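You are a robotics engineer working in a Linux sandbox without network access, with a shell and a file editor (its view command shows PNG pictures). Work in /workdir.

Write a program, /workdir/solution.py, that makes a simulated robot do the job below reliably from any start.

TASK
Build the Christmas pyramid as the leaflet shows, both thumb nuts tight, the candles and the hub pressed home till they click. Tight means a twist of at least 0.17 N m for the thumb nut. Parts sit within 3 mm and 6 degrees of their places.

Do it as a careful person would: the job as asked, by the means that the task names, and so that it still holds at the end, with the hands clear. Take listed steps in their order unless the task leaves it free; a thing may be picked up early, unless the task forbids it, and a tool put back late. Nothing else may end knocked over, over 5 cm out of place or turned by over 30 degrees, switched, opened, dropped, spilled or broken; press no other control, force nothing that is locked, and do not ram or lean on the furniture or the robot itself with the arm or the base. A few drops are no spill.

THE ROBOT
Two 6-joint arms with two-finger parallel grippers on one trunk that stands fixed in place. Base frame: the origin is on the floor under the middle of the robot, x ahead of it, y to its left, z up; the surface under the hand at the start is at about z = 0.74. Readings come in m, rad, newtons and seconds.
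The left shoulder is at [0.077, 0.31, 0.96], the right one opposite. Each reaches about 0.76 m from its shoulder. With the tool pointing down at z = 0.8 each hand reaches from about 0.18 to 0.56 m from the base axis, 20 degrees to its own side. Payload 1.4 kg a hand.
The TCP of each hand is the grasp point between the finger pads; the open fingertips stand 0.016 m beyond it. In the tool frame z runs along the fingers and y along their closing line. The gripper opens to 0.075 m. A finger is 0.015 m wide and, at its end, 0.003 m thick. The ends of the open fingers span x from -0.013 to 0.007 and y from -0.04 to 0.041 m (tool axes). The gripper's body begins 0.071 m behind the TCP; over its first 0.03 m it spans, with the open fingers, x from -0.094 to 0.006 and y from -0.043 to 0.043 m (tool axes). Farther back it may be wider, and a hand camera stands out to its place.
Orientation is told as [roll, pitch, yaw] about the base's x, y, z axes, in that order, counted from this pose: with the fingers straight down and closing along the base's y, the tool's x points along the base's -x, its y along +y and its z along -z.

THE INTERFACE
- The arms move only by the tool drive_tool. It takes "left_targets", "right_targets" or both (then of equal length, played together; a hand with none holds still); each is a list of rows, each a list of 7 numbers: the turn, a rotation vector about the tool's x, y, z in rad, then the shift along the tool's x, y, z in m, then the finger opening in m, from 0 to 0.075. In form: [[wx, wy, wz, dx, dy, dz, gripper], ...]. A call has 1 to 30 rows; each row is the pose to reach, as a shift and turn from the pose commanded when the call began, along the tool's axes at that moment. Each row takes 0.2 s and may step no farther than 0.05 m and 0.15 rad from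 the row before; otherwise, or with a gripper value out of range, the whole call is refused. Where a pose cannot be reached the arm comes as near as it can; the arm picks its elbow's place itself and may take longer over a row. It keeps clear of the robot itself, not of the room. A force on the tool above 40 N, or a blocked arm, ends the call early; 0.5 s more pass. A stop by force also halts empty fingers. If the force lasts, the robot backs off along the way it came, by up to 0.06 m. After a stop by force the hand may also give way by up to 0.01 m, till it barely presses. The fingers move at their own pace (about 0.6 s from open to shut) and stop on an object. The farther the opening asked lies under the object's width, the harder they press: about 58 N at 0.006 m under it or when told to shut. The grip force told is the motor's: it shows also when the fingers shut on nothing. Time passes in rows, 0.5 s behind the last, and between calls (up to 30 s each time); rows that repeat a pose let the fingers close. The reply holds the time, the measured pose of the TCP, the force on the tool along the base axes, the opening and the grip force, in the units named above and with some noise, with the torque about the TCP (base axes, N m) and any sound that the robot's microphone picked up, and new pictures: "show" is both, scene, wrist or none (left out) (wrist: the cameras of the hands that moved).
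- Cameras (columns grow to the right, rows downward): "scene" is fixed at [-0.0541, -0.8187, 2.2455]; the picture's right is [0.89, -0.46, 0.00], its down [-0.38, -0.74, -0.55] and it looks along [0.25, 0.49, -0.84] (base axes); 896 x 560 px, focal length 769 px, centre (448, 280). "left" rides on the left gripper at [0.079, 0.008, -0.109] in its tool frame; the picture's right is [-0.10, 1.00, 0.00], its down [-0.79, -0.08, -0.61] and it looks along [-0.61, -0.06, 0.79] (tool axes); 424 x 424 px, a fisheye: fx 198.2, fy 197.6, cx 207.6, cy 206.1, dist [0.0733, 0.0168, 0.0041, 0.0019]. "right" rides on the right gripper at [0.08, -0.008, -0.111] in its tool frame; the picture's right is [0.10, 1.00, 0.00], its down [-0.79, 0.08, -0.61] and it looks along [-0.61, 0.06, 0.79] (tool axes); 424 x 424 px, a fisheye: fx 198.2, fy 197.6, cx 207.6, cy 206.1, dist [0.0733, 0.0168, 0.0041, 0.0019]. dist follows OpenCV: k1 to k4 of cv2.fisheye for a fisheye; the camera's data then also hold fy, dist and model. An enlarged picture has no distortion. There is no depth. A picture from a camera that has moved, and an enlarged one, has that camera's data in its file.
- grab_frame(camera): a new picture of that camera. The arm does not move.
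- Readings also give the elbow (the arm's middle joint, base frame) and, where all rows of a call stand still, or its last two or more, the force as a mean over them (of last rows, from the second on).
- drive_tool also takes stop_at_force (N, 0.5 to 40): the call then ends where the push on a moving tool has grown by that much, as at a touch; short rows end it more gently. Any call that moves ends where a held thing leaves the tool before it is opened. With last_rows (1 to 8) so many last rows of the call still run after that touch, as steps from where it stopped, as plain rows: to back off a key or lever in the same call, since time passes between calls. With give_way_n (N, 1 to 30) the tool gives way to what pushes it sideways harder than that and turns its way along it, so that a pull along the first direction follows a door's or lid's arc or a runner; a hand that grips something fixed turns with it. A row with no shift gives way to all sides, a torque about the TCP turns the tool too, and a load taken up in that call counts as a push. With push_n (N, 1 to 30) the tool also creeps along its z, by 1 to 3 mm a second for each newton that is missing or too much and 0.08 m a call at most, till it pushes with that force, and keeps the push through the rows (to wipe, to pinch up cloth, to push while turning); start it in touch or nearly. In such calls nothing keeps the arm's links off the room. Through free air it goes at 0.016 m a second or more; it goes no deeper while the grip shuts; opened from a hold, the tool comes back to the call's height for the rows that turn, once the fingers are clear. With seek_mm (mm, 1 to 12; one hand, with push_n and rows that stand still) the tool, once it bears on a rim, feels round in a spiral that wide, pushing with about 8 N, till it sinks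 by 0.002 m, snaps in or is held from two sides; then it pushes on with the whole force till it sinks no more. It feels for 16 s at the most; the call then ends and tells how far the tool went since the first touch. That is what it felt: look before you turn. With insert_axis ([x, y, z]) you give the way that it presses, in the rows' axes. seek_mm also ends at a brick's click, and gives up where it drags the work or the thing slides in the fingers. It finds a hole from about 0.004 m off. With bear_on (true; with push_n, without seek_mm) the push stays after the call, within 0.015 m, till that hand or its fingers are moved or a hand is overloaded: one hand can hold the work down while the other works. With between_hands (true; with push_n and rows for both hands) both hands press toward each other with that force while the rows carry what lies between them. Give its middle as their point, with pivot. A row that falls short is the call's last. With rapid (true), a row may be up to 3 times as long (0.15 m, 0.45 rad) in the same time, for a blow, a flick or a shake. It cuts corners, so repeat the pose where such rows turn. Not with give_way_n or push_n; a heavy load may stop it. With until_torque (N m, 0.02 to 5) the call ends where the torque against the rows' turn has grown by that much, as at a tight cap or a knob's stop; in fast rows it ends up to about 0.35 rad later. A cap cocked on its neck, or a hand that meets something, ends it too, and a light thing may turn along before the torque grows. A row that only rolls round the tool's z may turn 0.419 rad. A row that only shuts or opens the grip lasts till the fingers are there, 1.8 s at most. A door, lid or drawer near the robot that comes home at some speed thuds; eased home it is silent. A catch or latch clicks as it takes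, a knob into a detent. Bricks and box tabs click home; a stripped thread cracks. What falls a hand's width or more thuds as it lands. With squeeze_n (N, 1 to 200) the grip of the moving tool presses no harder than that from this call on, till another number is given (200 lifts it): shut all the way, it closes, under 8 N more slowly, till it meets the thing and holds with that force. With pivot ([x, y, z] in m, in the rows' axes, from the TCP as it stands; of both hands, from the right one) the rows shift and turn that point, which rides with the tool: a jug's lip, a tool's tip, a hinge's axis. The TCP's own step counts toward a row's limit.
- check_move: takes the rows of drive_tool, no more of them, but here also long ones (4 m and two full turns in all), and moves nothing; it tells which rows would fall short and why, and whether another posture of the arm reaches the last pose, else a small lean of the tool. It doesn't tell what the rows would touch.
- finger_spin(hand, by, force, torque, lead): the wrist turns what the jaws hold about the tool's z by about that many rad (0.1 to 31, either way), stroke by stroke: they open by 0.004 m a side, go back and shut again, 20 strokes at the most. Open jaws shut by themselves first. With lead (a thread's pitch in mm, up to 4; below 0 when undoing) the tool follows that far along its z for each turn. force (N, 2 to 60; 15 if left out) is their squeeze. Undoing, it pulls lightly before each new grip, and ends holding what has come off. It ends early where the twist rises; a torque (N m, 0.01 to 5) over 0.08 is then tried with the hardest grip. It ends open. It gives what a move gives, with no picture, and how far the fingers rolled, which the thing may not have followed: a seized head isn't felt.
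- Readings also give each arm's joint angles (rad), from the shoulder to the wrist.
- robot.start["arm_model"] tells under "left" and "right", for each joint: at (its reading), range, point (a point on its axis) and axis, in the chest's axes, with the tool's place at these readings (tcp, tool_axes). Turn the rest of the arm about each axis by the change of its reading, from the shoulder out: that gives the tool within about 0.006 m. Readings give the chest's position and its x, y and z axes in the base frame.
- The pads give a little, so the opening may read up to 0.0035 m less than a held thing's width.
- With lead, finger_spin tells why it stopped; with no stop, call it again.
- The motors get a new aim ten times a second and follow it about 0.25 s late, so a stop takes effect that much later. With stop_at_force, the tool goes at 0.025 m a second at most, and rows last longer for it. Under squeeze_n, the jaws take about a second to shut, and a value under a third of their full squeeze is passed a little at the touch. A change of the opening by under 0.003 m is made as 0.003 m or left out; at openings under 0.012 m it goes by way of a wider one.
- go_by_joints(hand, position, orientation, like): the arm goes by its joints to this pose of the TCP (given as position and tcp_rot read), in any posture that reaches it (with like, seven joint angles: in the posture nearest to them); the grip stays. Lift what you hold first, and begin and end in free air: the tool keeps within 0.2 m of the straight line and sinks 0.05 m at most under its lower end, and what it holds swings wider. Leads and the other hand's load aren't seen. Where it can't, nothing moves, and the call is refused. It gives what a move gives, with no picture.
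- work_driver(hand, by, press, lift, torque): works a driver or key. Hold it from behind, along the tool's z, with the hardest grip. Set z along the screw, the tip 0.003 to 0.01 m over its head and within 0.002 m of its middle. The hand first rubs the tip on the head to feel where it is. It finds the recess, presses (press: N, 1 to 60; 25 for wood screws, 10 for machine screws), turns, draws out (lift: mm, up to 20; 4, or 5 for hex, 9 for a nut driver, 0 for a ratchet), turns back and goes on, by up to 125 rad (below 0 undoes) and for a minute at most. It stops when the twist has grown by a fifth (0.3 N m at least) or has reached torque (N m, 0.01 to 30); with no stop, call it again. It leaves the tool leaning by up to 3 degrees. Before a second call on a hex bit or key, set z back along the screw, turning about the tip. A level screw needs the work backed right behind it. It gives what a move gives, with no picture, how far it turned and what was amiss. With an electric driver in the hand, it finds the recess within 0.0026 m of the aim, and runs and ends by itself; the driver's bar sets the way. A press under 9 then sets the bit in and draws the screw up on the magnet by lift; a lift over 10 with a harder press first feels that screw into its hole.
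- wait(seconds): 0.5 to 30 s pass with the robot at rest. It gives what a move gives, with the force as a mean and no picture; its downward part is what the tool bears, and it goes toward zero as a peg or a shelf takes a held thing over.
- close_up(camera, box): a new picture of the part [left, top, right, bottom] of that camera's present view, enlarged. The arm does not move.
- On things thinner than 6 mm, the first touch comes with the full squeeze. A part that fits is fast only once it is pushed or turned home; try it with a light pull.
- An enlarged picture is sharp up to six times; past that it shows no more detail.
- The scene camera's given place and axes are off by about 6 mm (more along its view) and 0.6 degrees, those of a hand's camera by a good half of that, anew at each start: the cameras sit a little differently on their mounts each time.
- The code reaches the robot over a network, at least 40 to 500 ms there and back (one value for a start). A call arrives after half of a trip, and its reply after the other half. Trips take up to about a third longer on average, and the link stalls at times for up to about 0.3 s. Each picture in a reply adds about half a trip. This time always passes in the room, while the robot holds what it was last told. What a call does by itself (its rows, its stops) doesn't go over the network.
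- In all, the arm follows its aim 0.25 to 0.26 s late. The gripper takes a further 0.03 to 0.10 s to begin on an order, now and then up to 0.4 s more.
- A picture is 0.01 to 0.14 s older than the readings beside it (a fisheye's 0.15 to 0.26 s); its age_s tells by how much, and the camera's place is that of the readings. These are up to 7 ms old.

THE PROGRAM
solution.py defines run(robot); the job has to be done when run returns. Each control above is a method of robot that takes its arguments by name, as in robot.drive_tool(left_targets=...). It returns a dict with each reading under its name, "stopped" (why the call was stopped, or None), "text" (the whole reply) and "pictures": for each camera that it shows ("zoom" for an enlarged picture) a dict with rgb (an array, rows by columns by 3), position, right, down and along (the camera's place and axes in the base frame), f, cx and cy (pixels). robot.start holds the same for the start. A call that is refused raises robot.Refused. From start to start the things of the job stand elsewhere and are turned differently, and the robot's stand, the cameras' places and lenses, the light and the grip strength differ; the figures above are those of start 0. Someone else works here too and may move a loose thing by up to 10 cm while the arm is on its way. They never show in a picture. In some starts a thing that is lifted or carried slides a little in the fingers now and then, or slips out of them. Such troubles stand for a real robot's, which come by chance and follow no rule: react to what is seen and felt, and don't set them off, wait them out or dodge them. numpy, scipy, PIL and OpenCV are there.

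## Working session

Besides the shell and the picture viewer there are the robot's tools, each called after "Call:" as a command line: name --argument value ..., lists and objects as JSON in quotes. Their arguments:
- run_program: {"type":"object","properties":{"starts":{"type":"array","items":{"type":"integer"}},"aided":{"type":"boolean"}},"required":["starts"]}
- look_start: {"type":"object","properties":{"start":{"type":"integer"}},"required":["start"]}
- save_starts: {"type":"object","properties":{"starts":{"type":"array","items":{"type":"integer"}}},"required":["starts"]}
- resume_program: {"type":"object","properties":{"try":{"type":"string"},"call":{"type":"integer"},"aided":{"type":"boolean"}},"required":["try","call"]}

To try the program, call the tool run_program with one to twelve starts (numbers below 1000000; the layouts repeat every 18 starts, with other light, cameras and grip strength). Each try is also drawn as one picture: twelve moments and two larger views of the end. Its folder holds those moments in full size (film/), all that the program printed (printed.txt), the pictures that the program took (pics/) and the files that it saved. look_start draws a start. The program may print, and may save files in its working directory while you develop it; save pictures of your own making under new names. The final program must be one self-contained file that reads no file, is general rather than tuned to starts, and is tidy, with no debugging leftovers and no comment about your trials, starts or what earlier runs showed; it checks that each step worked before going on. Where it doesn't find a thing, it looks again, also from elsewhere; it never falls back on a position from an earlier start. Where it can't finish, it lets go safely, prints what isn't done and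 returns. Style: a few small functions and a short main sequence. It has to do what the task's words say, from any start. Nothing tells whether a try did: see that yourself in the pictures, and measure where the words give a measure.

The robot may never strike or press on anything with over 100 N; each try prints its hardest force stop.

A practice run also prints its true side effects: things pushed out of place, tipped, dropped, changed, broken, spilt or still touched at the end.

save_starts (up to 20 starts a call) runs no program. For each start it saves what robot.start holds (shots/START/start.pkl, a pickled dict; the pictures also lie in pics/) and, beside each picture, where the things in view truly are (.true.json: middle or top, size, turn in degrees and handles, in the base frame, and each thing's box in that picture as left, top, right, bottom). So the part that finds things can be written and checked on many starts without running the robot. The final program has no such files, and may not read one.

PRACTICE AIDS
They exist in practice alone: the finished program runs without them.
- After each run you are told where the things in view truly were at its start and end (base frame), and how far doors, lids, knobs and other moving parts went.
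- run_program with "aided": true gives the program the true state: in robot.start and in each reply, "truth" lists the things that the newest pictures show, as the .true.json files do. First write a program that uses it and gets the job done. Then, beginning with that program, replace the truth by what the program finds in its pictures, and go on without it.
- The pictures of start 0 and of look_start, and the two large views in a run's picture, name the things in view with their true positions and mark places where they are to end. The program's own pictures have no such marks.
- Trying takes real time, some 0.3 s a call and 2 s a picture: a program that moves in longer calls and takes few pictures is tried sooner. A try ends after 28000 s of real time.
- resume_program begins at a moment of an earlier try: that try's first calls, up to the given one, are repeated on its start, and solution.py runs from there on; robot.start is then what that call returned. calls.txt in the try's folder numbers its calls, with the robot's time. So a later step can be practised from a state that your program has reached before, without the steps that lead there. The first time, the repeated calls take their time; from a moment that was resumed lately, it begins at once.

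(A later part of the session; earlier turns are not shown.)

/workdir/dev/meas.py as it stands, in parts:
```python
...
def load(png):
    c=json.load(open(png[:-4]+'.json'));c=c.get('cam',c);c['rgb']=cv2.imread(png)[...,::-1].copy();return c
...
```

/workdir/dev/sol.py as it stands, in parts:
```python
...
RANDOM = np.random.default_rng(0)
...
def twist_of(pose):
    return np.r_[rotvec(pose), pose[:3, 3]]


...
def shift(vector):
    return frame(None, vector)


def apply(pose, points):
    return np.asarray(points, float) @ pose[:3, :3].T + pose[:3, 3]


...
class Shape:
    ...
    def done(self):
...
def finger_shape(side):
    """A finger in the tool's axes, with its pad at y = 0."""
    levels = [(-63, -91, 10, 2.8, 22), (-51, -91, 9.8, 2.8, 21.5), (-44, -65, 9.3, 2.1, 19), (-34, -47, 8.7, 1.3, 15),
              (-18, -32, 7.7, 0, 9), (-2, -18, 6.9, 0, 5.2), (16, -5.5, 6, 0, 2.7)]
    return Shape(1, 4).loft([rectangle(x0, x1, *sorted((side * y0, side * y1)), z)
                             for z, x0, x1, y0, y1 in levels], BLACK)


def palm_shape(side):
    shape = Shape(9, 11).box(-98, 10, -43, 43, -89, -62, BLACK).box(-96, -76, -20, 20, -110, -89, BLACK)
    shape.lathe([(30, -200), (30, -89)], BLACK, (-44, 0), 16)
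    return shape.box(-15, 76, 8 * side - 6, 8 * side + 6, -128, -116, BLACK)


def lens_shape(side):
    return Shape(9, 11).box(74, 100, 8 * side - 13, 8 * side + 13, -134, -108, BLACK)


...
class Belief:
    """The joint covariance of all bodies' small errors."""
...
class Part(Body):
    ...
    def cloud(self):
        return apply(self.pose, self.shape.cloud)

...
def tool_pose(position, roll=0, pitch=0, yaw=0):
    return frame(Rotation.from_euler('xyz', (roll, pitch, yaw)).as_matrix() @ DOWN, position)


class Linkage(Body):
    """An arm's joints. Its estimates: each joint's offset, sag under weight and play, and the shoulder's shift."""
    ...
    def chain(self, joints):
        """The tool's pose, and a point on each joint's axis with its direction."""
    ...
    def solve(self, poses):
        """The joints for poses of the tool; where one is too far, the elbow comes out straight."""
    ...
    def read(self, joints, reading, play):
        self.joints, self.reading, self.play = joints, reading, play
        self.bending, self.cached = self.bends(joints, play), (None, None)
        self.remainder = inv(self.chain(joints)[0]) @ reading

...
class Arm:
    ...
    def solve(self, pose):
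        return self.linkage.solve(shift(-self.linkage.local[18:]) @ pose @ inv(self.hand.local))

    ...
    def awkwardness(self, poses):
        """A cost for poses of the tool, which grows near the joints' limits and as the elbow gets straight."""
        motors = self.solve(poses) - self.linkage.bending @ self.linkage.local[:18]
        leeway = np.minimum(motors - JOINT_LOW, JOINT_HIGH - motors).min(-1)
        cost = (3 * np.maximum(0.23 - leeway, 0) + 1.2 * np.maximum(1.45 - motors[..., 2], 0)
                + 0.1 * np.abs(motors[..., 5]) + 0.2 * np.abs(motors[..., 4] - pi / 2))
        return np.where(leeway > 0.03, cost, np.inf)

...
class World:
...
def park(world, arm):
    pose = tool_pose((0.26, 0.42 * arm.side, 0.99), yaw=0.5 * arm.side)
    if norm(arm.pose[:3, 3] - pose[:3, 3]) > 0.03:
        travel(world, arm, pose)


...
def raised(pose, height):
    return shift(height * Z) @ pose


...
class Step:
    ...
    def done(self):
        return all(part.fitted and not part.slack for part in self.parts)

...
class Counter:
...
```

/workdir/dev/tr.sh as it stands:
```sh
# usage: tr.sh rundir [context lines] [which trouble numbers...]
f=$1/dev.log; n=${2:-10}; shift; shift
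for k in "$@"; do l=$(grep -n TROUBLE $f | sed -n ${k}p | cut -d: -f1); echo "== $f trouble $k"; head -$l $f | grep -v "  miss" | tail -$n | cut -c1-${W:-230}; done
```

View /workdir/runs/033_start49/film.png

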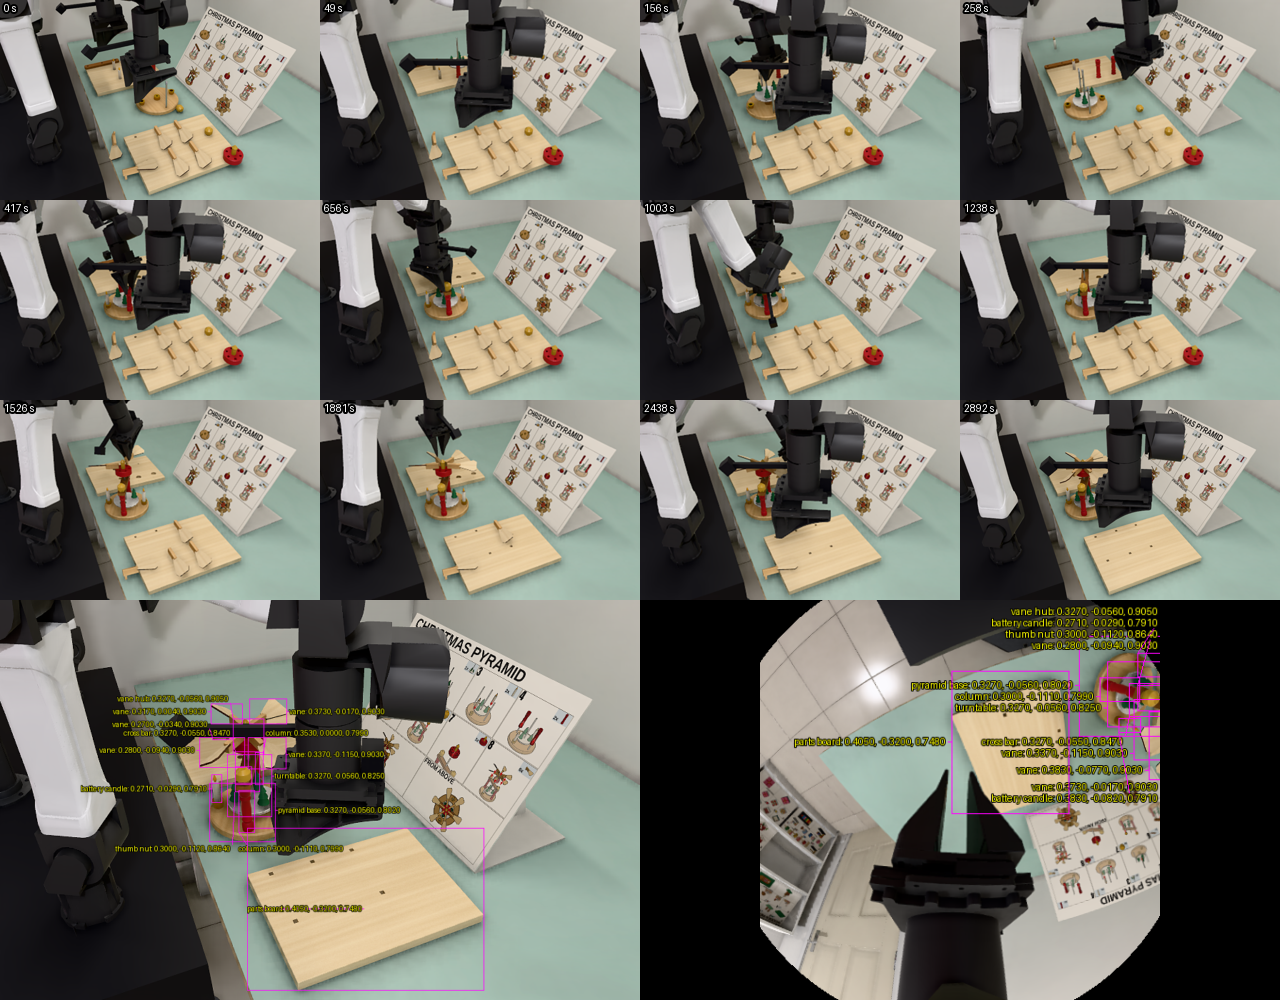

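```bash
cd /workdir; grep -h "check_move" runs/*/calls.txt | head -3 | cut -c1-300; ls dev/x*.py; cat dev/build.py
```

```text
dev/x1.py
dev/x10.py
dev/x2.py
dev/x3.py
dev/x4.py
dev/x5.py
dev/x6.py
dev/x7.py
dev/x8.py
dev/x9.py
dev/xf.py
dev/xo.py
import glob,sys,re
src=''.join(open(f).read() for f in sorted(glob.glob('/workdir/dev/p[0-9][0-9]_*.py')))
if 'final' in sys.argv:
    src=''.join(l for l in src.splitlines(True) if not l.rstrip().endswith('#DEV'))
else:
    src+=open('/workdir/dev/devtools.py').read()
    for a in sys.argv[1:]: src+='\n'+open(f'/workdir/dev/{a}').read()
open('/workdir/dev/sol.py','w').write(src)
```

```bash
cd /workdir/dev; cat > x9.py <<'E'
def run(robot):
    world = World(robot)
    for arm in world.arms: park(world, arm)
    out=[]
    for arm in world.arms:
        n=0
        while n<450:
            pos=RANDOM.uniform((0.08,-0.45,0.72),(0.33,0.55,1.05))*(1,arm.side,1)
            if n%2: pos[2]=RANDOM.uniform(0.72,0.85)
            pose=tool_pose(pos,RANDOM.normal(0,0.4),RANDOM.normal(-0.2,0.5),RANDOM.uniform(-pi,pi))
            if arm.awkwardness(pose)==np.inf: continue
            pre=raised(shift(0.12*X)@pose,0.08)
            if arm.awkwardness(pre)==np.inf: continue
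            n+=1
            j0,j1,j2=arm.linkage.solve(arm.aim),arm.linkage.solve(pre),arm.linkage.solve(pose)
            js=np.vstack([np.linspace(j0,j1,9)[1:],np.linspace(j1,j2,23)[1:]])
            rows=[[*map(float,twist_of(inv(arm.aim)@arm.linkage.chain(j)[0])),0.03] for j in js]
            try: t=robot.check_move(**{arm.name+'_targets':rows})['text']
            except robot.Refused as e: t='REFUSED '+str(e)
            if n<4: print(t[:900])
            out.append((arm.side,js,t))
    pickle.dump(out,open('probe.pkl','wb'))
E
python3 build.py x9.py && cp sol.py ../solution.py
```

```text
(no output)
```

Call:
run_program --starts '[0]'

```text
start 0: the program ran to its end; ended at 193 s after 904 calls; force stops 0; side effects: none; picture: runs/034_start0/film.png
truly, at the start (base frame, m): pyramid base middle [0.41, 0.026, 0.802], turned -72.0 degrees; turntable middle [0.487, 0.307, 0.813], turned -88.0 degrees; column middle [0.452, 0.201, 0.789], turned -88.0 degrees; column middle [0.518, 0.203, 0.789], turned -88.0 degrees; cross bar middle [0.34, 0.38, 0.757], turned 150.0 degrees; vane middle [0.312, -0.223, 0.762], turned -84.0 degrees; vane middle [0.323, -0.325, 0.762], turned -84.0 degrees; vane middle [0.38, -0.216, 0.762], turned -84.0 degrees; vane middle [0.39, -0.318, 0.762], turned -84.0 degrees; vane middle [0.474, -0.17, 0.762], turned -99.0 degrees; vane middle [0.458, -0.311, 0.762], turned -84.0 degrees; thumb nut middle [0.54, -0.233, 0.768], turned -49.0 degrees; battery candle middle [0.378, 0.299, 0.776], turned -88.0 degrees; thumb nut middle [0.62, -0.136, 0.752], turned 39.0 degrees; battery candle middle [0.38, 0.219, 0.776], turned -88.0 degrees; vane hub middle [0.528, -0.309, 0.781], turned -84.0 degrees
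truly, at the end (base frame, m): pyramid base middle [0.41, 0.026, 0.802], turned -72.0 degrees; turntable middle [0.487, 0.307, 0.813], turned -88.0 degrees; column middle [0.452, 0.201, 0.789], turned -88.0 degrees; column middle [0.518, 0.203, 0.789], turned -88.0 degrees; cross bar middle [0.34, 0.38, 0.757], turned 150.0 degrees; vane middle [0.312, -0.223, 0.762], turned -84.0 degrees; vane middle [0.323, -0.325, 0.762], turned -84.0 degrees; vane middle [0.38, -0.216, 0.762], turned -84.0 degrees; vane middle [0.39, -0.318, 0.762], turned -84.0 degrees; vane middle [0.474, -0.17, 0.762], turned -99.0 degrees; vane middle [0.458, -0.311, 0.762], turned -84.0 degrees; thumb nut middle [0.54, -0.233, 0.768], turned -49.0 degrees; battery candle middle [0.378, 0.299, 0.776], turned -88.0 degrees; thumb nut middle [0.62, -0.136, 0.752], turned 39.0 degrees; battery candle middle [0.38, 0.219, 0.776], turned -88.0 degrees; vane hub middle [0.528, -0.309, 0.781], turned -84.0 degrees
left hand would fall short: row 26, 27, 28, 29, 30 (row 26: the arm would meet the robot's body; short by 0.004 m and 0.0 rad; no clear posture reaches the last pose from here; it does with the tool turned by [-0.471, 0.105, 0.175] rad about the base axes)
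every row is in reach
every row is in reach
every row is in reach
every row is in reach
every row is in reach
```

```bash
cd /workdir/dev; cat xf.py | head -30; cat > /tmp/pb.py <<'E'
import re,pickle,sys
sys.path.insert(0,'/workdir/dev')
from sol import *
import collections
out=pickle.load(open('/workdir/runs/034_start0/probe.pkl','rb'))
L={s:Linkage(Belief(),s,np.array([0,0,.9602])) for s in (1,-1)}
why=collections.Counter();B=[];F=[]
for side,js,t in out:
    m=re.search(r'\(row (\d+): ([^;]*);',t)
    why[m.group(2) if m else t[:40]]+=1
    if m and 'body' in m.group(2):
        k=int(m.group(1))-1
        if k>=8: B.append((side,js[k-1],js[k]))
        F+=[(side,j) for j in js[:k]]
    elif not m: F+=[(side,j) for j in js]
print(why,len(B),len(F))
pickle.dump((B,F),open('/tmp/pb.pkl','wb'))
for side,a,b in B[:70]:
    P,pl,ax=L[side].chain(b)
    skin=np.vstack([finger_shape(1).done().cloud+.015*Y,finger_shape(-1).done().cloud-.015*Y]) if 'sk' not in globals() else sk[0]
    if 'sk' not in globals(): sk=[skin,{s:palm_shape(s).done().cloud for s in(1,-1)},{s:lens_shape(s).done().cloud for s in (1,-1)}]
    f,p,c=[apply(P,x) for x in (sk[0],sk[1][side],sk[2][side])]
    print(side,'tcp',(P[:3,3]*1000).round(),'fing',(f[f[:,0].argmin()]*1000).round(),'palm',(p[p[:,0].argmin()]*1000).round(),'cam',(c.mean(0)*1000).round(),'j',b.round(2))
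E
python3 /tmp/pb.py
```

```text
exec(open('/workdir/dev/sol.py').read())
import glob
class Fake:
    def __init__(s,path): s.start,s.log=pickle.load(open(path,'rb'));s.i=0;s.log+=[[e for e in s.log if 'right_targets' in e[1]][0]]*3
    def __getattr__(s,k):
        def f(**a):
            while s.log[s.i][0]!=k: s.i+=1
            s.i+=1;return s.log[s.i-1][2]
        return f
def replay(s):
    DEV['quiet']=1
    w=World(Fake(sorted(glob.glob(f'/workdir/runs/*_start{s}/replies.pkl'))[-1]))
    for arm in w.arms: park(w,arm);find_fingers(w,arm)
    return w,survey(w,0)
def sheet(w,stations,idx,name='/tmp/m.png',cols=4):
    V=[v for s in stations for v in s];S=[p.solid for p in w.known()]
    ims=[dev_draw(V[i],S) for i in idx];cv2.imwrite(name,np.vstack([np.hstack(ims[k:k+cols]) for k in range(0,len(ims),cols)]))
def stock(w,S):
    for kind in KIT:
        t=time.time()
        if kind in FLAT: w.rim=table_rim([x[0] for x in S])
        find(w,S,kind)
        dev_log('TIME',kind,'%.1f'%(time.time()-t))
def report(w,s):
    T=[t for t in dev_truth(s) if t['name'] in KIND];A=[];B=[]
    for t in T:
        c=[p for p in w.known() if p.kind==KIND[t['name']]]
        if c:
            p=min(c,key=lambda p:norm(p.middle-t['centre']))
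            if norm(p.middle-t['centre'])<.03 and t['tilt']==0: A.append(t['centre']);B.append(p.middle)
Counter({'every row is in reach': 479, "the arm would meet the robot's body": 408, 'joint 6 at its end (1 is at the shoulder)': 6, "the arm can't take that pose from this posture": 4, 'joint 4 at its end (1 is at the shoulder)': 2, 'the arm is stretched': 1}) 400 22782
1 tcp [205. 466. 745.] fing [148. 508. 829.] palm [142. 507. 843.] cam [270. 358. 826.] j [-0.74  0.36  2.51  0.31  1.97  1.36]
1 tcp [155. 248. 863.] fing [120. 169. 931.] palm [116. 164. 944.] cam [211. 341. 967.] j [ 0.56 -0.28  2.56  1.06  1.36 -1.21]
1 tcp [ 236. -217.  841.] fing [ 134. -194.  893.] palm [ 123. -178.  912.] cam [ 308. -116.  926.] j [ 1.29  0.7   1.58  0.24  1.49 -1.3 ]
1 tcp [180. 124. 839.] fing [162. 137. 827.] palm [213. 190. 957.] cam [210. 190. 970.] j [0.45 0.72 1.99 1.15 0.92 0.14]
1 tcp [ 212. -224.  824.] fing [ 168. -198.  877.] palm [ 159. -186.  900.] cam [162. -91. 873.] j [1.24 0.8  1.43 0.29 1.49 0.27]
1 tcp [259. -33. 757.] fing [181. -37. 844.] palm [170. -20. 863.] cam [284. 114. 779.] j [ 0.97  0.56  2.55 -0.81  1.25 -0.79]
1 tcp [203. -57. 852.] fing [150. -63. 904.] palm [138. -65. 928.] cam [142.  29. 959.] j [1.27 0.57 1.6  0.85 1.8  0.16]
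1 tcp [252. 277. 766.] fing [174. 342. 808.] palm [168. 350. 819.] cam [349. 298. 879.] j [-0.49  0.64  2.36  0.77  1.13  1.81]
1 tcp [201. 305. 815.] fing [178. 307. 808.] palm [190. 334. 885.] cam [257. 423. 890.] j [-0.05  0.25  2.38  1.02  1.3  -1.66]
1 tcp [184. 213. 758.] fing [163. 201. 754.] palm [178. 207. 834.] cam [177. 312. 871.] j [ 0.31  0.5   2.41  0.57  1.18 -0.49]
1 tcp [194. -31. 819.] fing [171. -24. 819.] palm [182. -29. 942.] cam [328.  37. 820.] j [ 0.9   0.8   1.55  1.23  0.69 -1.77]
1 tcp [220. 413. 791.] fing [169. 406. 844.] palm [122. 490. 872.] cam [120. 501. 861.] j [-0.79  0.01  2.66  0.42  1.11 -1.41]
1 tcp [235. 349. 835.] fing [189. 366. 890.] palm [131. 447. 877.] cam [127. 450. 863.] j [-0.78  0.2   2.41  0.89  0.78 -1.29]
1 tcp [190.  -5. 839.] fing [153. -33. 897.] palm [ 95.  32. 947.] cam [ 89.  43. 939.] j [1.17 0.36 1.97 0.69 1.75 0.76]
1 tcp [205. 422. 849.] fing [184. 429. 840.] palm [182. 423. 922.] cam [249. 496. 972.] j [-0.3  -0.    2.45  0.95  1.76 -1.82]
1 tcp [218. 417. 749.] fing [184. 438. 811.] palm [155. 377. 867.] cam [151. 366. 873.] j [-0.69  0.39  2.46  0.32  1.54  0.12]
1 tcp [210. 358. 811.] fing [181. 336. 863.] palm [177. 332. 874.] cam [199. 233. 894.] j [-0.17 -0.01  2.59  0.67  2.    1.19]
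1 tcp [198. 111. 817.] fing [141.  70. 903.] palm [138.  68. 917.] cam [322. 146. 893.] j [ 0.9   0.47  2.01  1.11  1.26 -1.6 ]
1 tcp [171. -75. 814.] fing [161. -92. 800.] palm [126. -76. 945.] cam [117. -69. 954.] j [1.1  0.81 1.43 1.05 1.37 1.06]
1 tcp [199. 380. 867.] fing [167. 391. 921.] palm [162. 392. 932.] cam [202. 488. 971.] j [-0.39 -0.21  2.47  1.06  1.44 -1.76]
1 tcp [260. 146. 779.] fing [215. 129. 835.] palm [177.  43. 848.] cam [174.  37. 836.] j [0.84 0.52 2.11 0.87 2.1  1.71]
1 tcp [204. 128. 771.] fing [192. 106. 768.] palm [152. 206. 874.] cam [143. 218. 875.] j [0.43 0.38 2.52 0.2  1.   0.22]
1 tcp [190. 102. 808.] fing [166.  63. 865.] palm [112. 114. 934.] cam [104. 125. 929.] j [0.96 0.3  2.23 0.68 1.68 0.63]
1 tcp [246. 361. 834.] fing [146. 405. 874.] palm [132. 409. 898.] cam [276. 306. 971.] j [-0.72 -0.21  2.7   0.59  1.36  1.64]
1 tcp [183.  22. 880.] fing [165.  28. 864.] palm [197. 119. 979.] cam [193. 122. 992.] j [0.65 0.57 1.97 0.91 0.6  0.42]
1 tcp [259.  94. 759.] fing [220. 127. 812.] palm [168.  79. 877.] cam [162.  68. 871.] j [0.65 0.34 2.47 0.11 1.56 1.26]
1 tcp [ 200. -228.  873.] fing [ 152. -279.  966.] palm [ 145. -284.  967.] cam [ 228. -102.  949.] j [ 1.3   0.98  0.81  0.96  1.43 -0.41]
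1 tcp [178.  28. 769.] fing [161.  44. 760.] palm [148.  -5. 901.] cam [142. -15. 908.] j [0.9  0.71 1.88 0.87 1.37 1.29]
1 tcp [163. 321. 888.] fing [141. 317. 877.] palm [139. 313. 959.] cam [ 181.  231. 1006.] j [-0.36 -0.26  2.46  1.2   1.71  1.13]
1 tcp [252. -96. 756.] fing [173. -85. 832.] palm [166. -79. 843.] cam [354.  -8. 823.] j [ 1.04  0.69  1.89  0.24  1.12 -1.43]
1 tcp [200. 356. 778.] fing [178. 350. 770.] palm [179. 366. 850.] cam [204. 472. 874.] j [-0.31  0.35  2.43  0.77  1.38 -1.44]
1 tcp [166. 508. 739.] fing [121. 500. 797.] palm [ 88. 585. 839.] cam [ 86. 597. 830.] j [-1.12  0.39  2.47  0.38  1.29 -1.88]
1 tcp [236.  90. 805.] fing [189. 110. 858.] palm [113.  57. 883.] cam [108.  51. 873.] j [1.02 0.23 2.32 0.53 2.06 1.33]
1 tcp [132. 409. 888.] fing [ 97. 385. 948.] palm [  63.  456. 1011.] cam [  59.  468. 1005.] j [-0.71 -0.6   2.61  1.07  1.53 -1.36]
1 tcp [236.  40. 804.] fing [182.  36. 854.] palm [168.   1. 993.] cam [180. 126. 914.] j [ 1.12  0.42  2.07  0.52  1.82 -0.09]
1 tcp [ 241. -192.  757.] fing [ 184. -155.  787.] palm [ 149. -104.  920.] cam [200. -49. 781.] j [ 1.27  0.82  1.83 -0.31  1.71 -0.12]
1 tcp [ 223. -199.  781.] fing [ 177. -246.  870.] palm [ 170. -246.  883.] cam [255. -67. 845.] j [ 1.22  0.9   1.36  0.42  1.34 -0.48]
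1 tcp [203. 267. 821.] fing [168. 256. 885.] palm [156. 173. 913.] cam [154. 160. 914.] j [ 0.3  -0.1   2.6   0.78  1.88  1.36]
1 tcp [169. 401. 879.] fing [124. 387. 936.] palm [116. 382. 961.] cam [ 120.  472. 1002.] j [-0.42 -0.63  2.67  0.96  1.59 -1.49]
1 tcp [179. 177. 815.] fing [161. 163. 806.] palm [202. 159. 951.] cam [199. 165. 964.] j [0.53 0.74 1.97 1.19 1.39 0.37]
1 tcp [200. 439. 780.] fing [173. 334. 758.] palm [171. 320. 761.] cam [295. 409. 893.] j [ 0.05  0.92  2.29  0.81  2.34 -1.16]
1 tcp [198. -28. 829.] fing [160. -56. 885.] palm [113.  10. 945.] cam [109.  22. 939.] j [1.18 0.55 1.73 0.83 1.74 0.62]
1 tcp [225. 205. 737.] fing [187. 161. 831.] palm [181. 162. 844.] cam [271. 335. 794.] j [ 0.26  0.35  2.65  0.23  1.02 -1.53]
1 tcp [211.  79. 756.] fing [181.  28. 849.] palm [177.  28. 863.] cam [266. 204. 819.] j [ 0.78  0.41  2.38  0.26  1.05 -0.95]
1 tcp [284.  96. 828.] fing [176.  58. 852.] palm [161.  49. 873.] cam [327.  81. 971.] j [ 1.1   0.52  1.98  0.91  1.98 -1.4 ]
1 tcp [175. -13. 886.] fing [119. -40. 926.] palm [ 60.  28. 971.] cam [ 59.  41. 964.] j [1.38 0.35 1.81 0.92 2.06 0.74]
1 tcp [221. 261. 792.] fing [172. 331. 862.] palm [166. 334. 875.] cam [262. 163. 898.] j [0.08 0.06 2.61 0.69 1.66 1.96]
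1 tcp [ 206. -298.  823.] fing [ 180. -262.  925.] palm [ 178. -252.  935.] cam [ 282. -176.  780.] j [ 1.15  1.02  1.41 -0.36  0.73 -0.41]
1 tcp [239. 395. 900.] fing [188. 395. 953.] palm [141. 317. 981.] cam [138. 309. 970.] j [-0.4  -0.49  2.53  0.68  1.77  0.31]
1 tcp [200. 305. 835.] fing [174. 306. 893.] palm [170. 305. 906.] cam [207. 397. 954.] j [ 0.15 -0.05  2.52  0.88  1.49 -1.11]
1 tcp [178. 505. 823.] fing [141. 464. 871.] palm [ 97. 512. 948.] cam [ 93. 526. 945.] j [-0.8  -0.15  2.72  0.27  1.67 -1.4 ]
1 tcp [209.  77. 842.] fing [165.  36. 885.] palm [151.  70. 978.] cam [151.  84. 980.] j [1.15 0.69 1.66 1.24 1.9  0.23]
1 tcp [177. 243. 857.] fing [154. 238. 849.] palm [156. 267. 926.] cam [192. 372. 933.] j [ 0.15 -0.06  2.47  1.03  1.11 -1.15]
1 tcp [133. -54. 869.] fing [ 92. -42. 929.] palm [ 74.  54. 953.] cam [ 74.  63. 942.] j [1.31 0.18 2.12 0.39 1.56 0.44]
1 tcp [238. -13. 740.] fing [183. -92. 795.] palm [176. -97. 807.] cam [281.  67. 859.] j [ 1.1   0.81  1.7   0.68  1.49 -0.74]
1 tcp [222. 206. 780.] fing [173. 148. 861.] palm [168. 147. 875.] cam [288. 308. 867.] j [ 0.47  0.17  2.53  0.56  1.25 -1.48]
1 tcp [298. 315. 760.] fing [265. 323. 826.] palm [181. 283. 848.] cam [173. 283. 838.] j [ 0.27  0.3   2.63 -0.05  2.09  0.15]
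1 tcp [ 214. -103.  836.] fing [171. -43. 834.] palm [109. -20. 903.] cam [104. -31. 908.] j [ 1.02  0.66  2.6  -1.26  1.35  1.86]
1 tcp [217. -91. 836.] fing [ 162. -117.  877.] palm [105. -49. 925.] cam [104. -36. 918.] j [1.31 0.73 1.42 0.91 2.04 0.65]
1 tcp [146. 295. 868.] fing [122. 299. 866.] palm [148. 299. 944.] cam [175. 209. 987.] j [-0.09  0.14  2.4   1.22  1.73  1.05]
1 tcp [185.  58. 802.] fing [151.  81. 863.] palm [ 69.  43. 895.] cam [ 61.  39. 885.] j [1.19 0.34 2.18 0.68 1.97 1.28]
1 tcp [221. 254. 775.] fing [178. 299. 814.] palm [163. 291. 908.] cam [163. 278. 911.] j [-0.53  0.54  2.61  0.33  0.88  0.51]
1 tcp [202. -32. 831.] fing [167. -11. 880.] palm [162.  -8. 891.] cam [179. 102. 895.] j [ 1.03  0.3   2.17  0.23  1.26 -0.03]
1 tcp [272.  67. 763.] fing [175.  16. 804.] palm [165.   4. 827.] cam [345.  44. 893.] j [ 1.1   0.88  1.66  1.06  1.82 -1.36]
1 tcp [174. 297. 991.] fing [ 113.  267. 1019.] palm [  62.  323. 1086.] cam [  63.  338. 1084.] j [ 0.99 -0.72  2.35  1.45  2.2   0.1 ]
1 tcp [198. 445. 855.] fing [140. 546. 843.] palm [124. 593. 979.] cam [ 173.  448. 1003.] j [-1.23  0.52  2.04  1.15  1.17  0.4 ]
1 tcp [ 194. -113.  771.] fing [ 170. -119.  769.] palm [189. -93. 844.] cam [221.  13. 848.] j [ 1.02  0.94  1.43  0.67  0.89 -0.08]
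1 tcp [206. -86. 801.] fing [185. -47. 846.] palm [181. -40. 856.] cam [243.  52. 847.] j [ 1.04  0.56  1.93  0.25  1.04 -0.44]
1 tcp [214. 306. 778.] fing [181. 354. 871.] palm [177. 354. 885.] cam [241. 173. 842.] j [0.17 0.19 2.58 0.7  1.99 1.97]
1 tcp [299. 324. 775.] fing [267. 349. 837.] palm [183. 317. 870.] cam [175. 314. 860.] j [ 0.04  0.14  2.65  0.01  1.77 -0.01]
```

```bash
cat > /tmp/pb2.py <<'E'
import re,pickle,sys
sys.path.insert(0,'/workdir/dev')
from sol import *
B,F=pickle.load(open('/tmp/pb.pkl','rb'))
L={s:Linkage(Belief(),s,np.array([0,0,.9602])) for s in (1,-1)}
SK={s:np.vstack([finger_shape(1).done().cloud[::3]+.015*Y,finger_shape(-1).done().cloud[::3]-.015*Y,palm_shape(s).done().cloud,lens_shape(s).done().cloud]) for s in (1,-1)}
def pts(side,j):
    P,pl,ax=L[side].chain(j)
    return apply(P,SK[side]),np.vstack([np.linspace(pl[2],pl[3],7),np.linspace(pl[4],pl[4]+.06*side*ax[4],3)])
import matplotlib
E
cat > /tmp/pb2.py <<'E'
import re,pickle,sys
sys.path.insert(0,'/workdir/dev')
from sol import *
B,F=pickle.load(open('/tmp/pb.pkl','rb'))
L={s:Linkage(Belief(),s,np.array([0,0,.9602])) for s in (1,-1)}
SK={s:np.vstack([finger_shape(1).done().cloud[::3]+.015*Y,finger_shape(-1).done().cloud[::3]-.015*Y,palm_shape(s).done().cloud,lens_shape(s).done().cloud]) for s in (1,-1)}
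def pts(side,j):
    P,pl,ax=L[side].chain(j)
    return apply(P,SK[side]),np.vstack([np.linspace(pl[2],pl[3],7),np.linspace(pl[4],pl[4]+.06*side*ax[4],3)])
# free-space carving picture
im=np.full((600,1500,3),255,'u1')
A=np.vstack([pts(s,j)[0][::2] for s,j in F[::2]]);A=A[A[:,0]<.25]
print(len(A))
u=lambda v,o,s:((v-o)*s).astype(int)
for sel,off in ((np.abs(A[:,1])<.15,0),(np.abs(np.abs(A[:,1])-.3)<.03,300),((np.abs(A[:,1])>.45),600)):
    a=A[sel];im[np.clip(599-u(a[:,2],.7,1000),0,599),np.clip(off+u(a[:,0],0,1000),0,1499)]=0
for sel,off in (((A[:,2]>.9)&(A[:,2]<1.0),900),(A[:,2]<.85,1200)):
    a=A[sel];im[np.clip(u(np.abs(a[:,1]),0,900),0,599),np.clip(off+u(a[:,0],0,1000),0,1499)]=0
for x in range(0,1500,50): im[::4,x]=(0,0,255)
for y in range(599,0,-50): im[y,::4]=(0,0,255)
cv2.imwrite('/tmp/m.png',im)
E
python3 /tmp/pb2.py
```

```text
1969256
```

View /tmp/m.png

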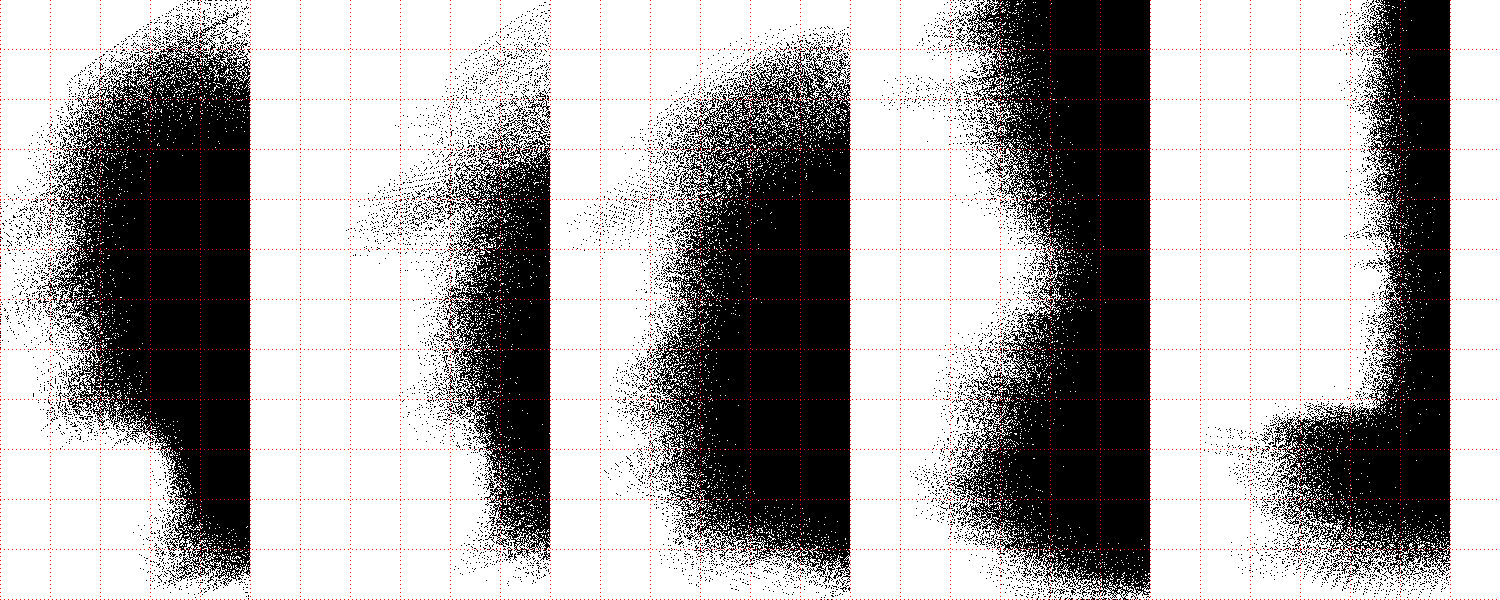

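```bash
cat > /tmp/pb3.py <<'E'
exec(open('/tmp/pb2.py').read().split('# free')[0])
def box(p): return norm(np.maximum(np.c_[p[:,0],np.abs(p[:,1]),p[:,2]]-(.15,.44,.845),0),axis=1)
def post(p): return norm(np.c_[p[:,0]-.06,np.abs(p[:,1])-.3,np.maximum(p[:,2]-.98,0)],axis=1)
R=[]
for s,a,b in B:
    h,l=pts(s,b);R.append((box(h).min(),post(h).min(),box(l).min(),post(l).min(),b[2],b[1]))
R=np.array(R)
Q=[]
for s,j in F[::3]:
    h,l=pts(s,j);Q.append((box(h).min(),post(h).min(),box(l).min(),post(l).min(),j[2],j[1]))
Q=np.array(Q)
np.set_printoptions(precision=3,suppress=True)
print('free percentiles');print(np.percentile(Q,[0,.1,.5,1,3,10],axis=0))
for mb in (.02,.03,.035,.04,.05):
  for mp in (.1,.11,.12,.13):
    c=(R[:,0]<mb)|(R[:,1]<mp);print(mb,mp,'missed',(~c).sum(),'free lost %.3f'%((Q[:,0]<mb)|(Q[:,1]<mp)).mean())
c=(R[:,0]<.035)|(R[:,1]<.115)
for k in np.flatnonzero(~c):
    s,a,b=B[k];print(s,R[k],L[s].chain(b)[0][:3,3],b.round(2))
E
python3 /tmp/pb3.py | head -100
```

```text
free percentiles
[[ 0.     0.049  0.048  0.099  0.556 -0.864]
 [ 0.001  0.06   0.059  0.123  0.676 -0.769]
 [ 0.01   0.073  0.084  0.143  0.833 -0.661]
 [ 0.014  0.083  0.099  0.156  0.981 -0.594]
 [ 0.024  0.106  0.126  0.176  1.192 -0.425]
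 [ 0.044  0.142  0.162  0.205  1.476 -0.162]]
0.02 0.1 missed 153 free lost 0.043
0.02 0.11 missed 147 free lost 0.053
0.02 0.12 missed 125 free lost 0.066
0.02 0.13 missed 101 free lost 0.085
0.03 0.1 missed 42 free lost 0.066
0.03 0.11 missed 40 free lost 0.075
0.03 0.12 missed 36 free lost 0.087
0.03 0.13 missed 23 free lost 0.104
0.035 0.1 missed 2 free lost 0.083
0.035 0.11 missed 2 free lost 0.091
0.035 0.12 missed 2 free lost 0.102
0.035 0.13 missed 2 free lost 0.117
0.04 0.1 missed 2 free lost 0.100
0.04 0.11 missed 2 free lost 0.108
0.04 0.12 missed 2 free lost 0.118
0.04 0.13 missed 2 free lost 0.131
0.05 0.1 missed 0 free lost 0.141
0.05 0.11 missed 0 free lost 0.148
0.05 0.12 missed 0 free lost 0.157
0.05 0.13 missed 0 free lost 0.168
1 [0.041 0.134 0.059 0.128 2.879 0.916] [0.294 0.434 0.768] [ 0.08  0.92  2.88 -1.32  2.4  -1.56]
-1 [0.041 0.266 0.058 0.252 2.275 0.911] [0.348 0.086 0.75 ] [ 1.04  0.91  2.28 -1.22  1.77 -0.52]
```

```bash
cd /workdir/runs; export W=250; bash ../dev/tr.sh 033_start42 22 1 2; bash ../dev/tr.sh 033_start44 14 1; bash ../dev/tr.sh 033_start45 14 1 2; bash ../dev/tr.sh 033_start52 14 1;  bash ../dev/tr.sh 033_start43 8 2
```

```text
== 033_start42/dev.log trouble 1
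313 lowered (0.3 0.6 0.1 mm | -0.2 -0.0 0.1 deg)
315   drive l 2  at [400.7  75.1 860.4] aim-at [0.92 0.05 0.43] F [1.0, -1.0, 0.3] w 32.2 0.1 
317   drive l 10  at [402.8  90.  918.8] aim-at [ 1.58 -0.09  9.22] F [1.8, -2.1, -2.6] w 32.2 0.0 
317 see v059 base 0.69/149 s2.0 d1.1/0.3 | turn 0.78/120 s0.6 d0.1/0.0 | colu 0.74/45 s2.5 d0.5/0.1 | colu 0.72/14 s2.2 d0.3/0.7 | cand 0.77/79 s1.4 d0.2/1.2 | cand 0.85/73 s1.3 d0.1/0.1 | bar 0.85/100 s0.4 d0.3/0.3
317 LEFT bar (0.4 0.5 -0.1 mm | -0.0 -0.2 0.1 deg) True False
317 SAVED call 200 bar
317 travel left 0 [4. 4.]
323   drive l 25  at [260.6 418.  990.1] aim-at [-5.24  0.04  1.69] F [4.4, 1.0, 3.1] w 32.2 0.0 
323 travel right 0 [4. 4.]
330   drive r 27  at [583.9 -11.7 819.4] aim-at [ 1.22  2.2  -3.82] F [-3.7, -4.0, 2.1] w 75.0 0.0 
330 travel right 1 [4.   2.16]
336   drive r 28  at [585.2 -14.2 817.5] aim-at [-2.26 -3.11 -9.87] F [0.4, 0.9, 1.8] w 75.0 0.1 
336 ACCEPT True nut 0.73 [628.98   2.76 753.23] [-0.    0.01 -1.  ] 0.48/125 0.44/90 0.41/55 0.49/131 0.43/90 0.44/45 0.38/125 0.35/90 0.40/55 0.36/135 0.45/90 0.39/45 0.73/179 0.44/0 0.37/135 0.47/90 0.43/45 0.33/125 0.38/90 0.35/55 0.40/135 0.41/90
336 see v060 
336 see v061 
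336 plan nut left 1.72 (-6.7 3.9 5.2 mm | 58.0 -15.5 140.0 deg) True
336 travel right 0 [2.73 4.  ]
345   drive r 24  at [ 264.8 -424.6  986.3] aim-at [-5.01  0.73  1.18] F [1.3, -0.7, 0.1] w 75.0 0.1 
345 travel left 0 [4. 4.]
351   drive l 25  at [606.5  22.3 788.2] aim-at [-0.18 -5.78 -4.25] F [-5.4, 2.7, 2.2] w 35.2 0.1 
351 see v062 nut 0.10/135 s1.2 d1.9/0.3
351 TROUBLE the nut is not seen where it should be
== 033_start42/dev.log trouble 2
424 recheck candle 0.79 [0.84 0.88 0.8  0.82 0.81 0.6  0.66 0.64]
424 recheck candle 0.72 [0.77 0.83 0.77 0.72 0.57 0.68 0.82 0.86]
424 SAVED call 261 recovered
424 travel right 0 [4. 4.]
434   drive r 24  at [ 621.3 -148.9  818.6] aim-at [ 1.79  2.08 -4.09] F [-3.5, -1.2, 2.2] w 74.8 0.0 
434 travel right 1 [4. 4.]
440   drive r 28  at [ 623.1 -152.5  817.4] aim-at [-2.88 -1.09 -8.87] F [-0.9, -1.0, 1.3] w 74.8 0.0 
440 ACCEPT True nut 0.69 [ 668.64 -143.53  752.27] [ 0.8 -0.6 -0. ] 0.44/125 0.45/90 0.51/55 0.45/135 0.47/90 0.54/45 0.47/125 0.54/86 0.44/55 0.43/135 0.42/90 0.50/45 0.44/180 0.45/0 0.46/135 0.36/90 0.40/45 0.49/125 0.69/90 0.37/55 0.43/135 0.49/90
440 see v063 
440 see v064 
440 plan nut right 26.06 (11.0 -0.6 7.8 mm | -66.4 -39.8 96.9 deg) True
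440 travel right 1 [ 4.   -1.01]
449   drive r 19  at [ 651.3 -137.1  800.7] aim-at [ -2.58  -0.65 -10.97] F [0.8, 0.2, 2.2] w 36.8 0.1 
449 see v065 nut 0.67/142 s2.2 d2.6/1.6
451   drive r 6  at [ 659.5 -135.1  779.1] aim-at [-2.28 -1.13 -7.22] F [-14.9, -5.6, 1.1] w 36.8 0.0 
451 see v066 nut 0.62/142 s1.2 d0.9/1.1
453   drive r 5  at [ 664.9 -134.1  766.1] aim-at [-19.88  -7.03 -34.81] F [8.4, 2.4, 5.6] w 36.8 0.1 
453 grasp error (3.1 2.0 -1.0 mm | -0.3 0.4 -0.3 deg)
454   drive r 2 {'squeeze_n': 40} at [ 665.  -134.5  766.8] aim-at [-3.38 -0.7  -5.69] F [6.5, 3.0, 1.1] w 27.2 37.6 
456   drive r 7  at [ 651.2 -140.4  766.5] aim-at [-18.27  -3.95 -20.02] F [11.7, 3.7, 0.3] w 27.2 37.3 
456 see v067 nut 0.38/104 s2.5 d1.5/2.8
456 TROUBLE the nut is not seen where it should be
== 033_start44/dev.log trouble 1
303 in hand (3.0 -0.2 -0.4 mm | -0.8 -2.1 0.4 deg)
303 put cost 0.8464290054955659
303 put column [-0.45  0.76 -0.47  0.86  0.5  -0.02  0.22 -0.41 -0.88]
303 travel left 0 [4. 4.]
307   drive l 16  at [380.7 -68.  967.9] aim-at [-2.1  -3.07 11.17] F [0.6, -0.4, -1.8] w 17.8 32.4 
307 see v051 base 0.82/99 s2.5 d2.3/0.2 | turn 0.80/153 s2.4 d0.3/0.3 | cand 0.84/81 s0.7 d0.2/0.1 | colu 0.88/89 s0.8 d0.4/0.2
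309   drive l 4  at [381.  -68.8 960.2] aim-at [-2.55 -3.58 -5.72] F [1.2, -0.7, 0.9] w 17.8 32.1 
309 see v052 base 0.82/102 s1.3 d0.6/0.1 | turn 0.80/170 s0.7 d0.1/0.1 | cand 0.81/76 s0.7 d0.2/0.6 | colu 0.88/83 s0.7 d0.2/0.2
309 hover [0.28 1.12 6.58]
312   drive l 10  at [379.7 -69.5 943.1] aim-at [-1.72 -2.63 -6.47] F [0.8, 0.3, 2.1] w 17.8 31.9 
312 PECK column 0 [-1.32  0.5  -9.28]
316   drive l 17  at [ 405.6 -116.6  928.7] aim-at [-27.12  47.21 -80.58] F [-1.2, -0.8, 12.2] w 17.8 32.4 
316 see v053 colu 0.30/104 s1.8 d0.3/1.0
316 TROUBLE the column is not seen where it should be
== 033_start45/dev.log trouble 1
240 hover [0.24 0.44 7.  ]
243   drive l 10  at [343.5 -31.2 939.6] aim-at [ 1.27 -0.45 -6.85] F [0.4, 0.1, 1.6] w 19.1 36.3 
243 PECK column 0 [ 0.55  0.91 -8.02]
246   drive l 17  at [344.  -33.4 853.4] aim-at [-1.67  2.47 -8.77] F [0.2, -0.9, 2.2] w 19.1 35.7 
246 see v048 base 0.66/131 s1.6 d1.2/0.2 | turn 0.77/172 s1.1 d0.3/0.0 | colu 0.79/104 s4.1 d0.6/1.0 | cand 0.79/79 s0.9 d0.2/0.1 | cand 0.62/25 s2.6 d0.5/0.1 | colu 0.79/74 s1.0 d0.1/0.4
246 lowered (1.5 -0.9 14.4 mm | -0.1 -0.1 0.1 deg)
248   drive l 5  at [343.5 -34.  839.3] aim-at [-2.03  1.92 -9.21] F [0.1, 0.4, 3.5] w 19.1 35.9 
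248 see v049 base 0.69/135 s1.6 d0.6/0.1 | turn 0.76/165 s1.3 d0.1/0.1 | colu 0.80/108 s1.8 d0.0/0.4 | cand 0.78/80 s1.3 d0.2/0.1 | cand 0.69/22 s1.8 d0.3/0.0 | MOVED1 | colu 0.82/69 s2.3 d3.9/5.6
248 lowered (3.9 -2.4 -2.3 mm | 3.2 4.3 -0.4 deg)
250   drive l 2  at [343.4 -33.5 839.7] aim-at [ 1.35 -1.44  1.04] F [-2.3, 2.1, -1.1] w 28.1 0.2 
251   drive l 7  at [329.7 -26.1 870.3] aim-at [-2.77  3.31  3.39] F [4.2, -4.6, -1.1] w 28.1 0.1 
251 see v050 base 0.75/153 s2.1 d1.0/0.1 | turn 0.79/184 s0.8 d0.1/0.0 | colu 0.75/79 s1.4 d0.1/0.9 | cand 0.75/72 s1.3 d0.3/0.7 | cand 0.75/42 s1.4 d0.2/0.6 | colu 0.84/76 s1.0 d0.8/0.9
251 LEFT column (3.6 -2.0 -3.0 mm | 2.5 4.0 -0.8 deg) True False
251 TROUBLE the column does not sit in its place
== 033_start45/dev.log trouble 2
344   drive r 2  at [351.  -25.3 836.1] aim-at [ 0.69 -1.06  0.51] F [-3.4, -3.5, -0.1] w 27.8 0.1 
346   drive r 7  at [346.5 -31.1 867.3] aim-at [1.55 1.12 9.44] F [-0.6, -0.7, -2.3] w 27.8 0.1 
346 see v058 base 0.81/136 s3.0 d2.1/0.1 | turn 0.83/133 s0.8 d0.2/0.0 | colu 0.87/77 s0.6 d0.1/0.3 | cand 0.88/84 s1.2 d0.3/1.1 | cand 0.85/54 s0.4 d0.1/0.2 | colu 0.83/97 s1.4 d0.9/0.4
346 LEFT column (-0.8 -0.0 1.2 mm | -0.6 0.7 -0.3 deg) True False
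346 SAVED call 248 column
346 plan bar left 0.45 (0.0 0.0 -13.5 mm | 0.0 -0.0 -180.0 deg) 
346 travel right 1 [4. 4.]
352   drive r 22  at [ 259.6 -425.4  986.3] aim-at [ 0.67 -0.82 -4.15] F [0.7, -0.6, 1.8] w 27.8 0.1 
352 travel left 0 [4. 4.]
355   drive l 13  at [362.5 449.7 832.6] aim-at [ 1.44  0.16 -3.82] F [-3.1, -1.4, 1.2] w 35.0 0.0 
355 see v059 bar 0.80/122 s2.1 d1.1/1.4
357   drive l 9  at [368.6 440.1 786.8] aim-at [-0.22 -1.32 -4.86] F [-3.6, -2.8, 1.5] w 35.0 0.0 
357 see v060 bar 0.07/128 s2.4 d1.5/0.2
357 TROUBLE the bar is not seen where it should be
== 033_start52/dev.log trouble 1
285 hover [2.02 0.77 1.73]
288   drive l 11  at [398.2 -11.4 941.9] aim-at [-1.22  0.59 -7.41] F [0.0, -0.1, 1.7] w 19.1 36.1 
288 PECK column 1 [ 0.48 -0.75 -7.06]
292   drive l 17  at [399.  -13.9 855.4] aim-at [-4.3   4.1  -9.55] F [1.9, -2.8, 1.3] w 18.9 35.8 
292 see v053 base 0.61/132 s5.6 d2.2/1.1 | turn 0.77/170 s1.7 d0.3/0.1 | colu 0.80/81 s3.8 d0.8/0.9 | cand 0.78/59 s2.4 d0.4/3.2 | cand 0.80/15 s1.4 d0.3/0.3 | MOVED1 | colu 0.84/71 s1.2 d2.1/6.4
292 lowered (2.3 -3.8 14.5 mm | 4.8 2.5 2.1 deg)
294   drive l 6  at [396.3 -14.1 845.3] aim-at [ -9.32   3.76 -13.75] F [0.2, 0.2, 3.4] w 18.7 35.1 
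294 see v054 base 0.53/128 s5.6 d1.6/1.0 | turn 0.77/161 s3.0 d2.0/0.3 | colu 0.80/86 s3.2 d0.8/0.7 | cand 0.81/57 s4.0 d0.9/2.0 | cand 0.84/16 s2.6 d0.6/0.3 | colu 0.75/68 s2.7 d0.7/1.1
294 lowered (3.6 -7.3 5.7 mm | -0.5 -0.0 0.9 deg)
296   drive l 2  at [396.1 -11.8 844.2] aim-at [ 0.69 -2.85  2.6 ] F [-2.0, 2.0, -0.3] w 27.7 0.0 
297   drive l 7  at [371.6   0.8 864.9] aim-at [-3.08  2.67  0.95] F [2.6, -1.8, -2.5] w 27.7 0.1 
297 see v055 base 0.57/124 s3.3 d0.9/0.5 | turn 0.79/164 s2.3 d0.3/0.1 | colu 0.85/77 s1.1 d0.2/0.1 | cand 0.83/57 s0.9 d0.1/0.4 | cand 0.62/36 s1.9 d0.4/0.2 | MOVED1 | colu 0.79/79 s3.4 d8.6/3.4
297 LEFT column (3.8 -7.5 1.1 mm | -1.7 -0.5 1.3 deg) True False
297 TROUBLE the column does not sit in its place
== 033_start43/dev.log trouble 2
810 travel right 0 [4. 4.]
817   drive r 20  at [ 539.1 -376.1  798.8] aim-at [ 3.96  0.92 -1.61] F [-3.0, -0.7, 0.6] w 75.0 0.1 
817 travel right 0 [4. 4.]
824   drive r 25  at [ 540.9 -375.   800.4] aim-at [-0.95 -1.51 -3.17] F [-4.0, 1.0, 0.8] w 75.0 0.0 
824 ACCEPT False nut 0.03 [ 574.21 -385.52  753.76] [-0.78 -0.17  0.6 ] 0.00/125 0.00/90 0.00/55 0.00/135 0.00/90 0.00/45 0.00/125 0.00/90 0.00/55 0.00/135 0.00/90 0.00/45 0.00/180 0.00/0 0.00/135 0.00/90 0.00/45 0.00/125 0.00/90 0.00/55 0.00/135 0.0
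824 see v087 
824 see v088 
824 TROUBLE the nut is not where it was
```

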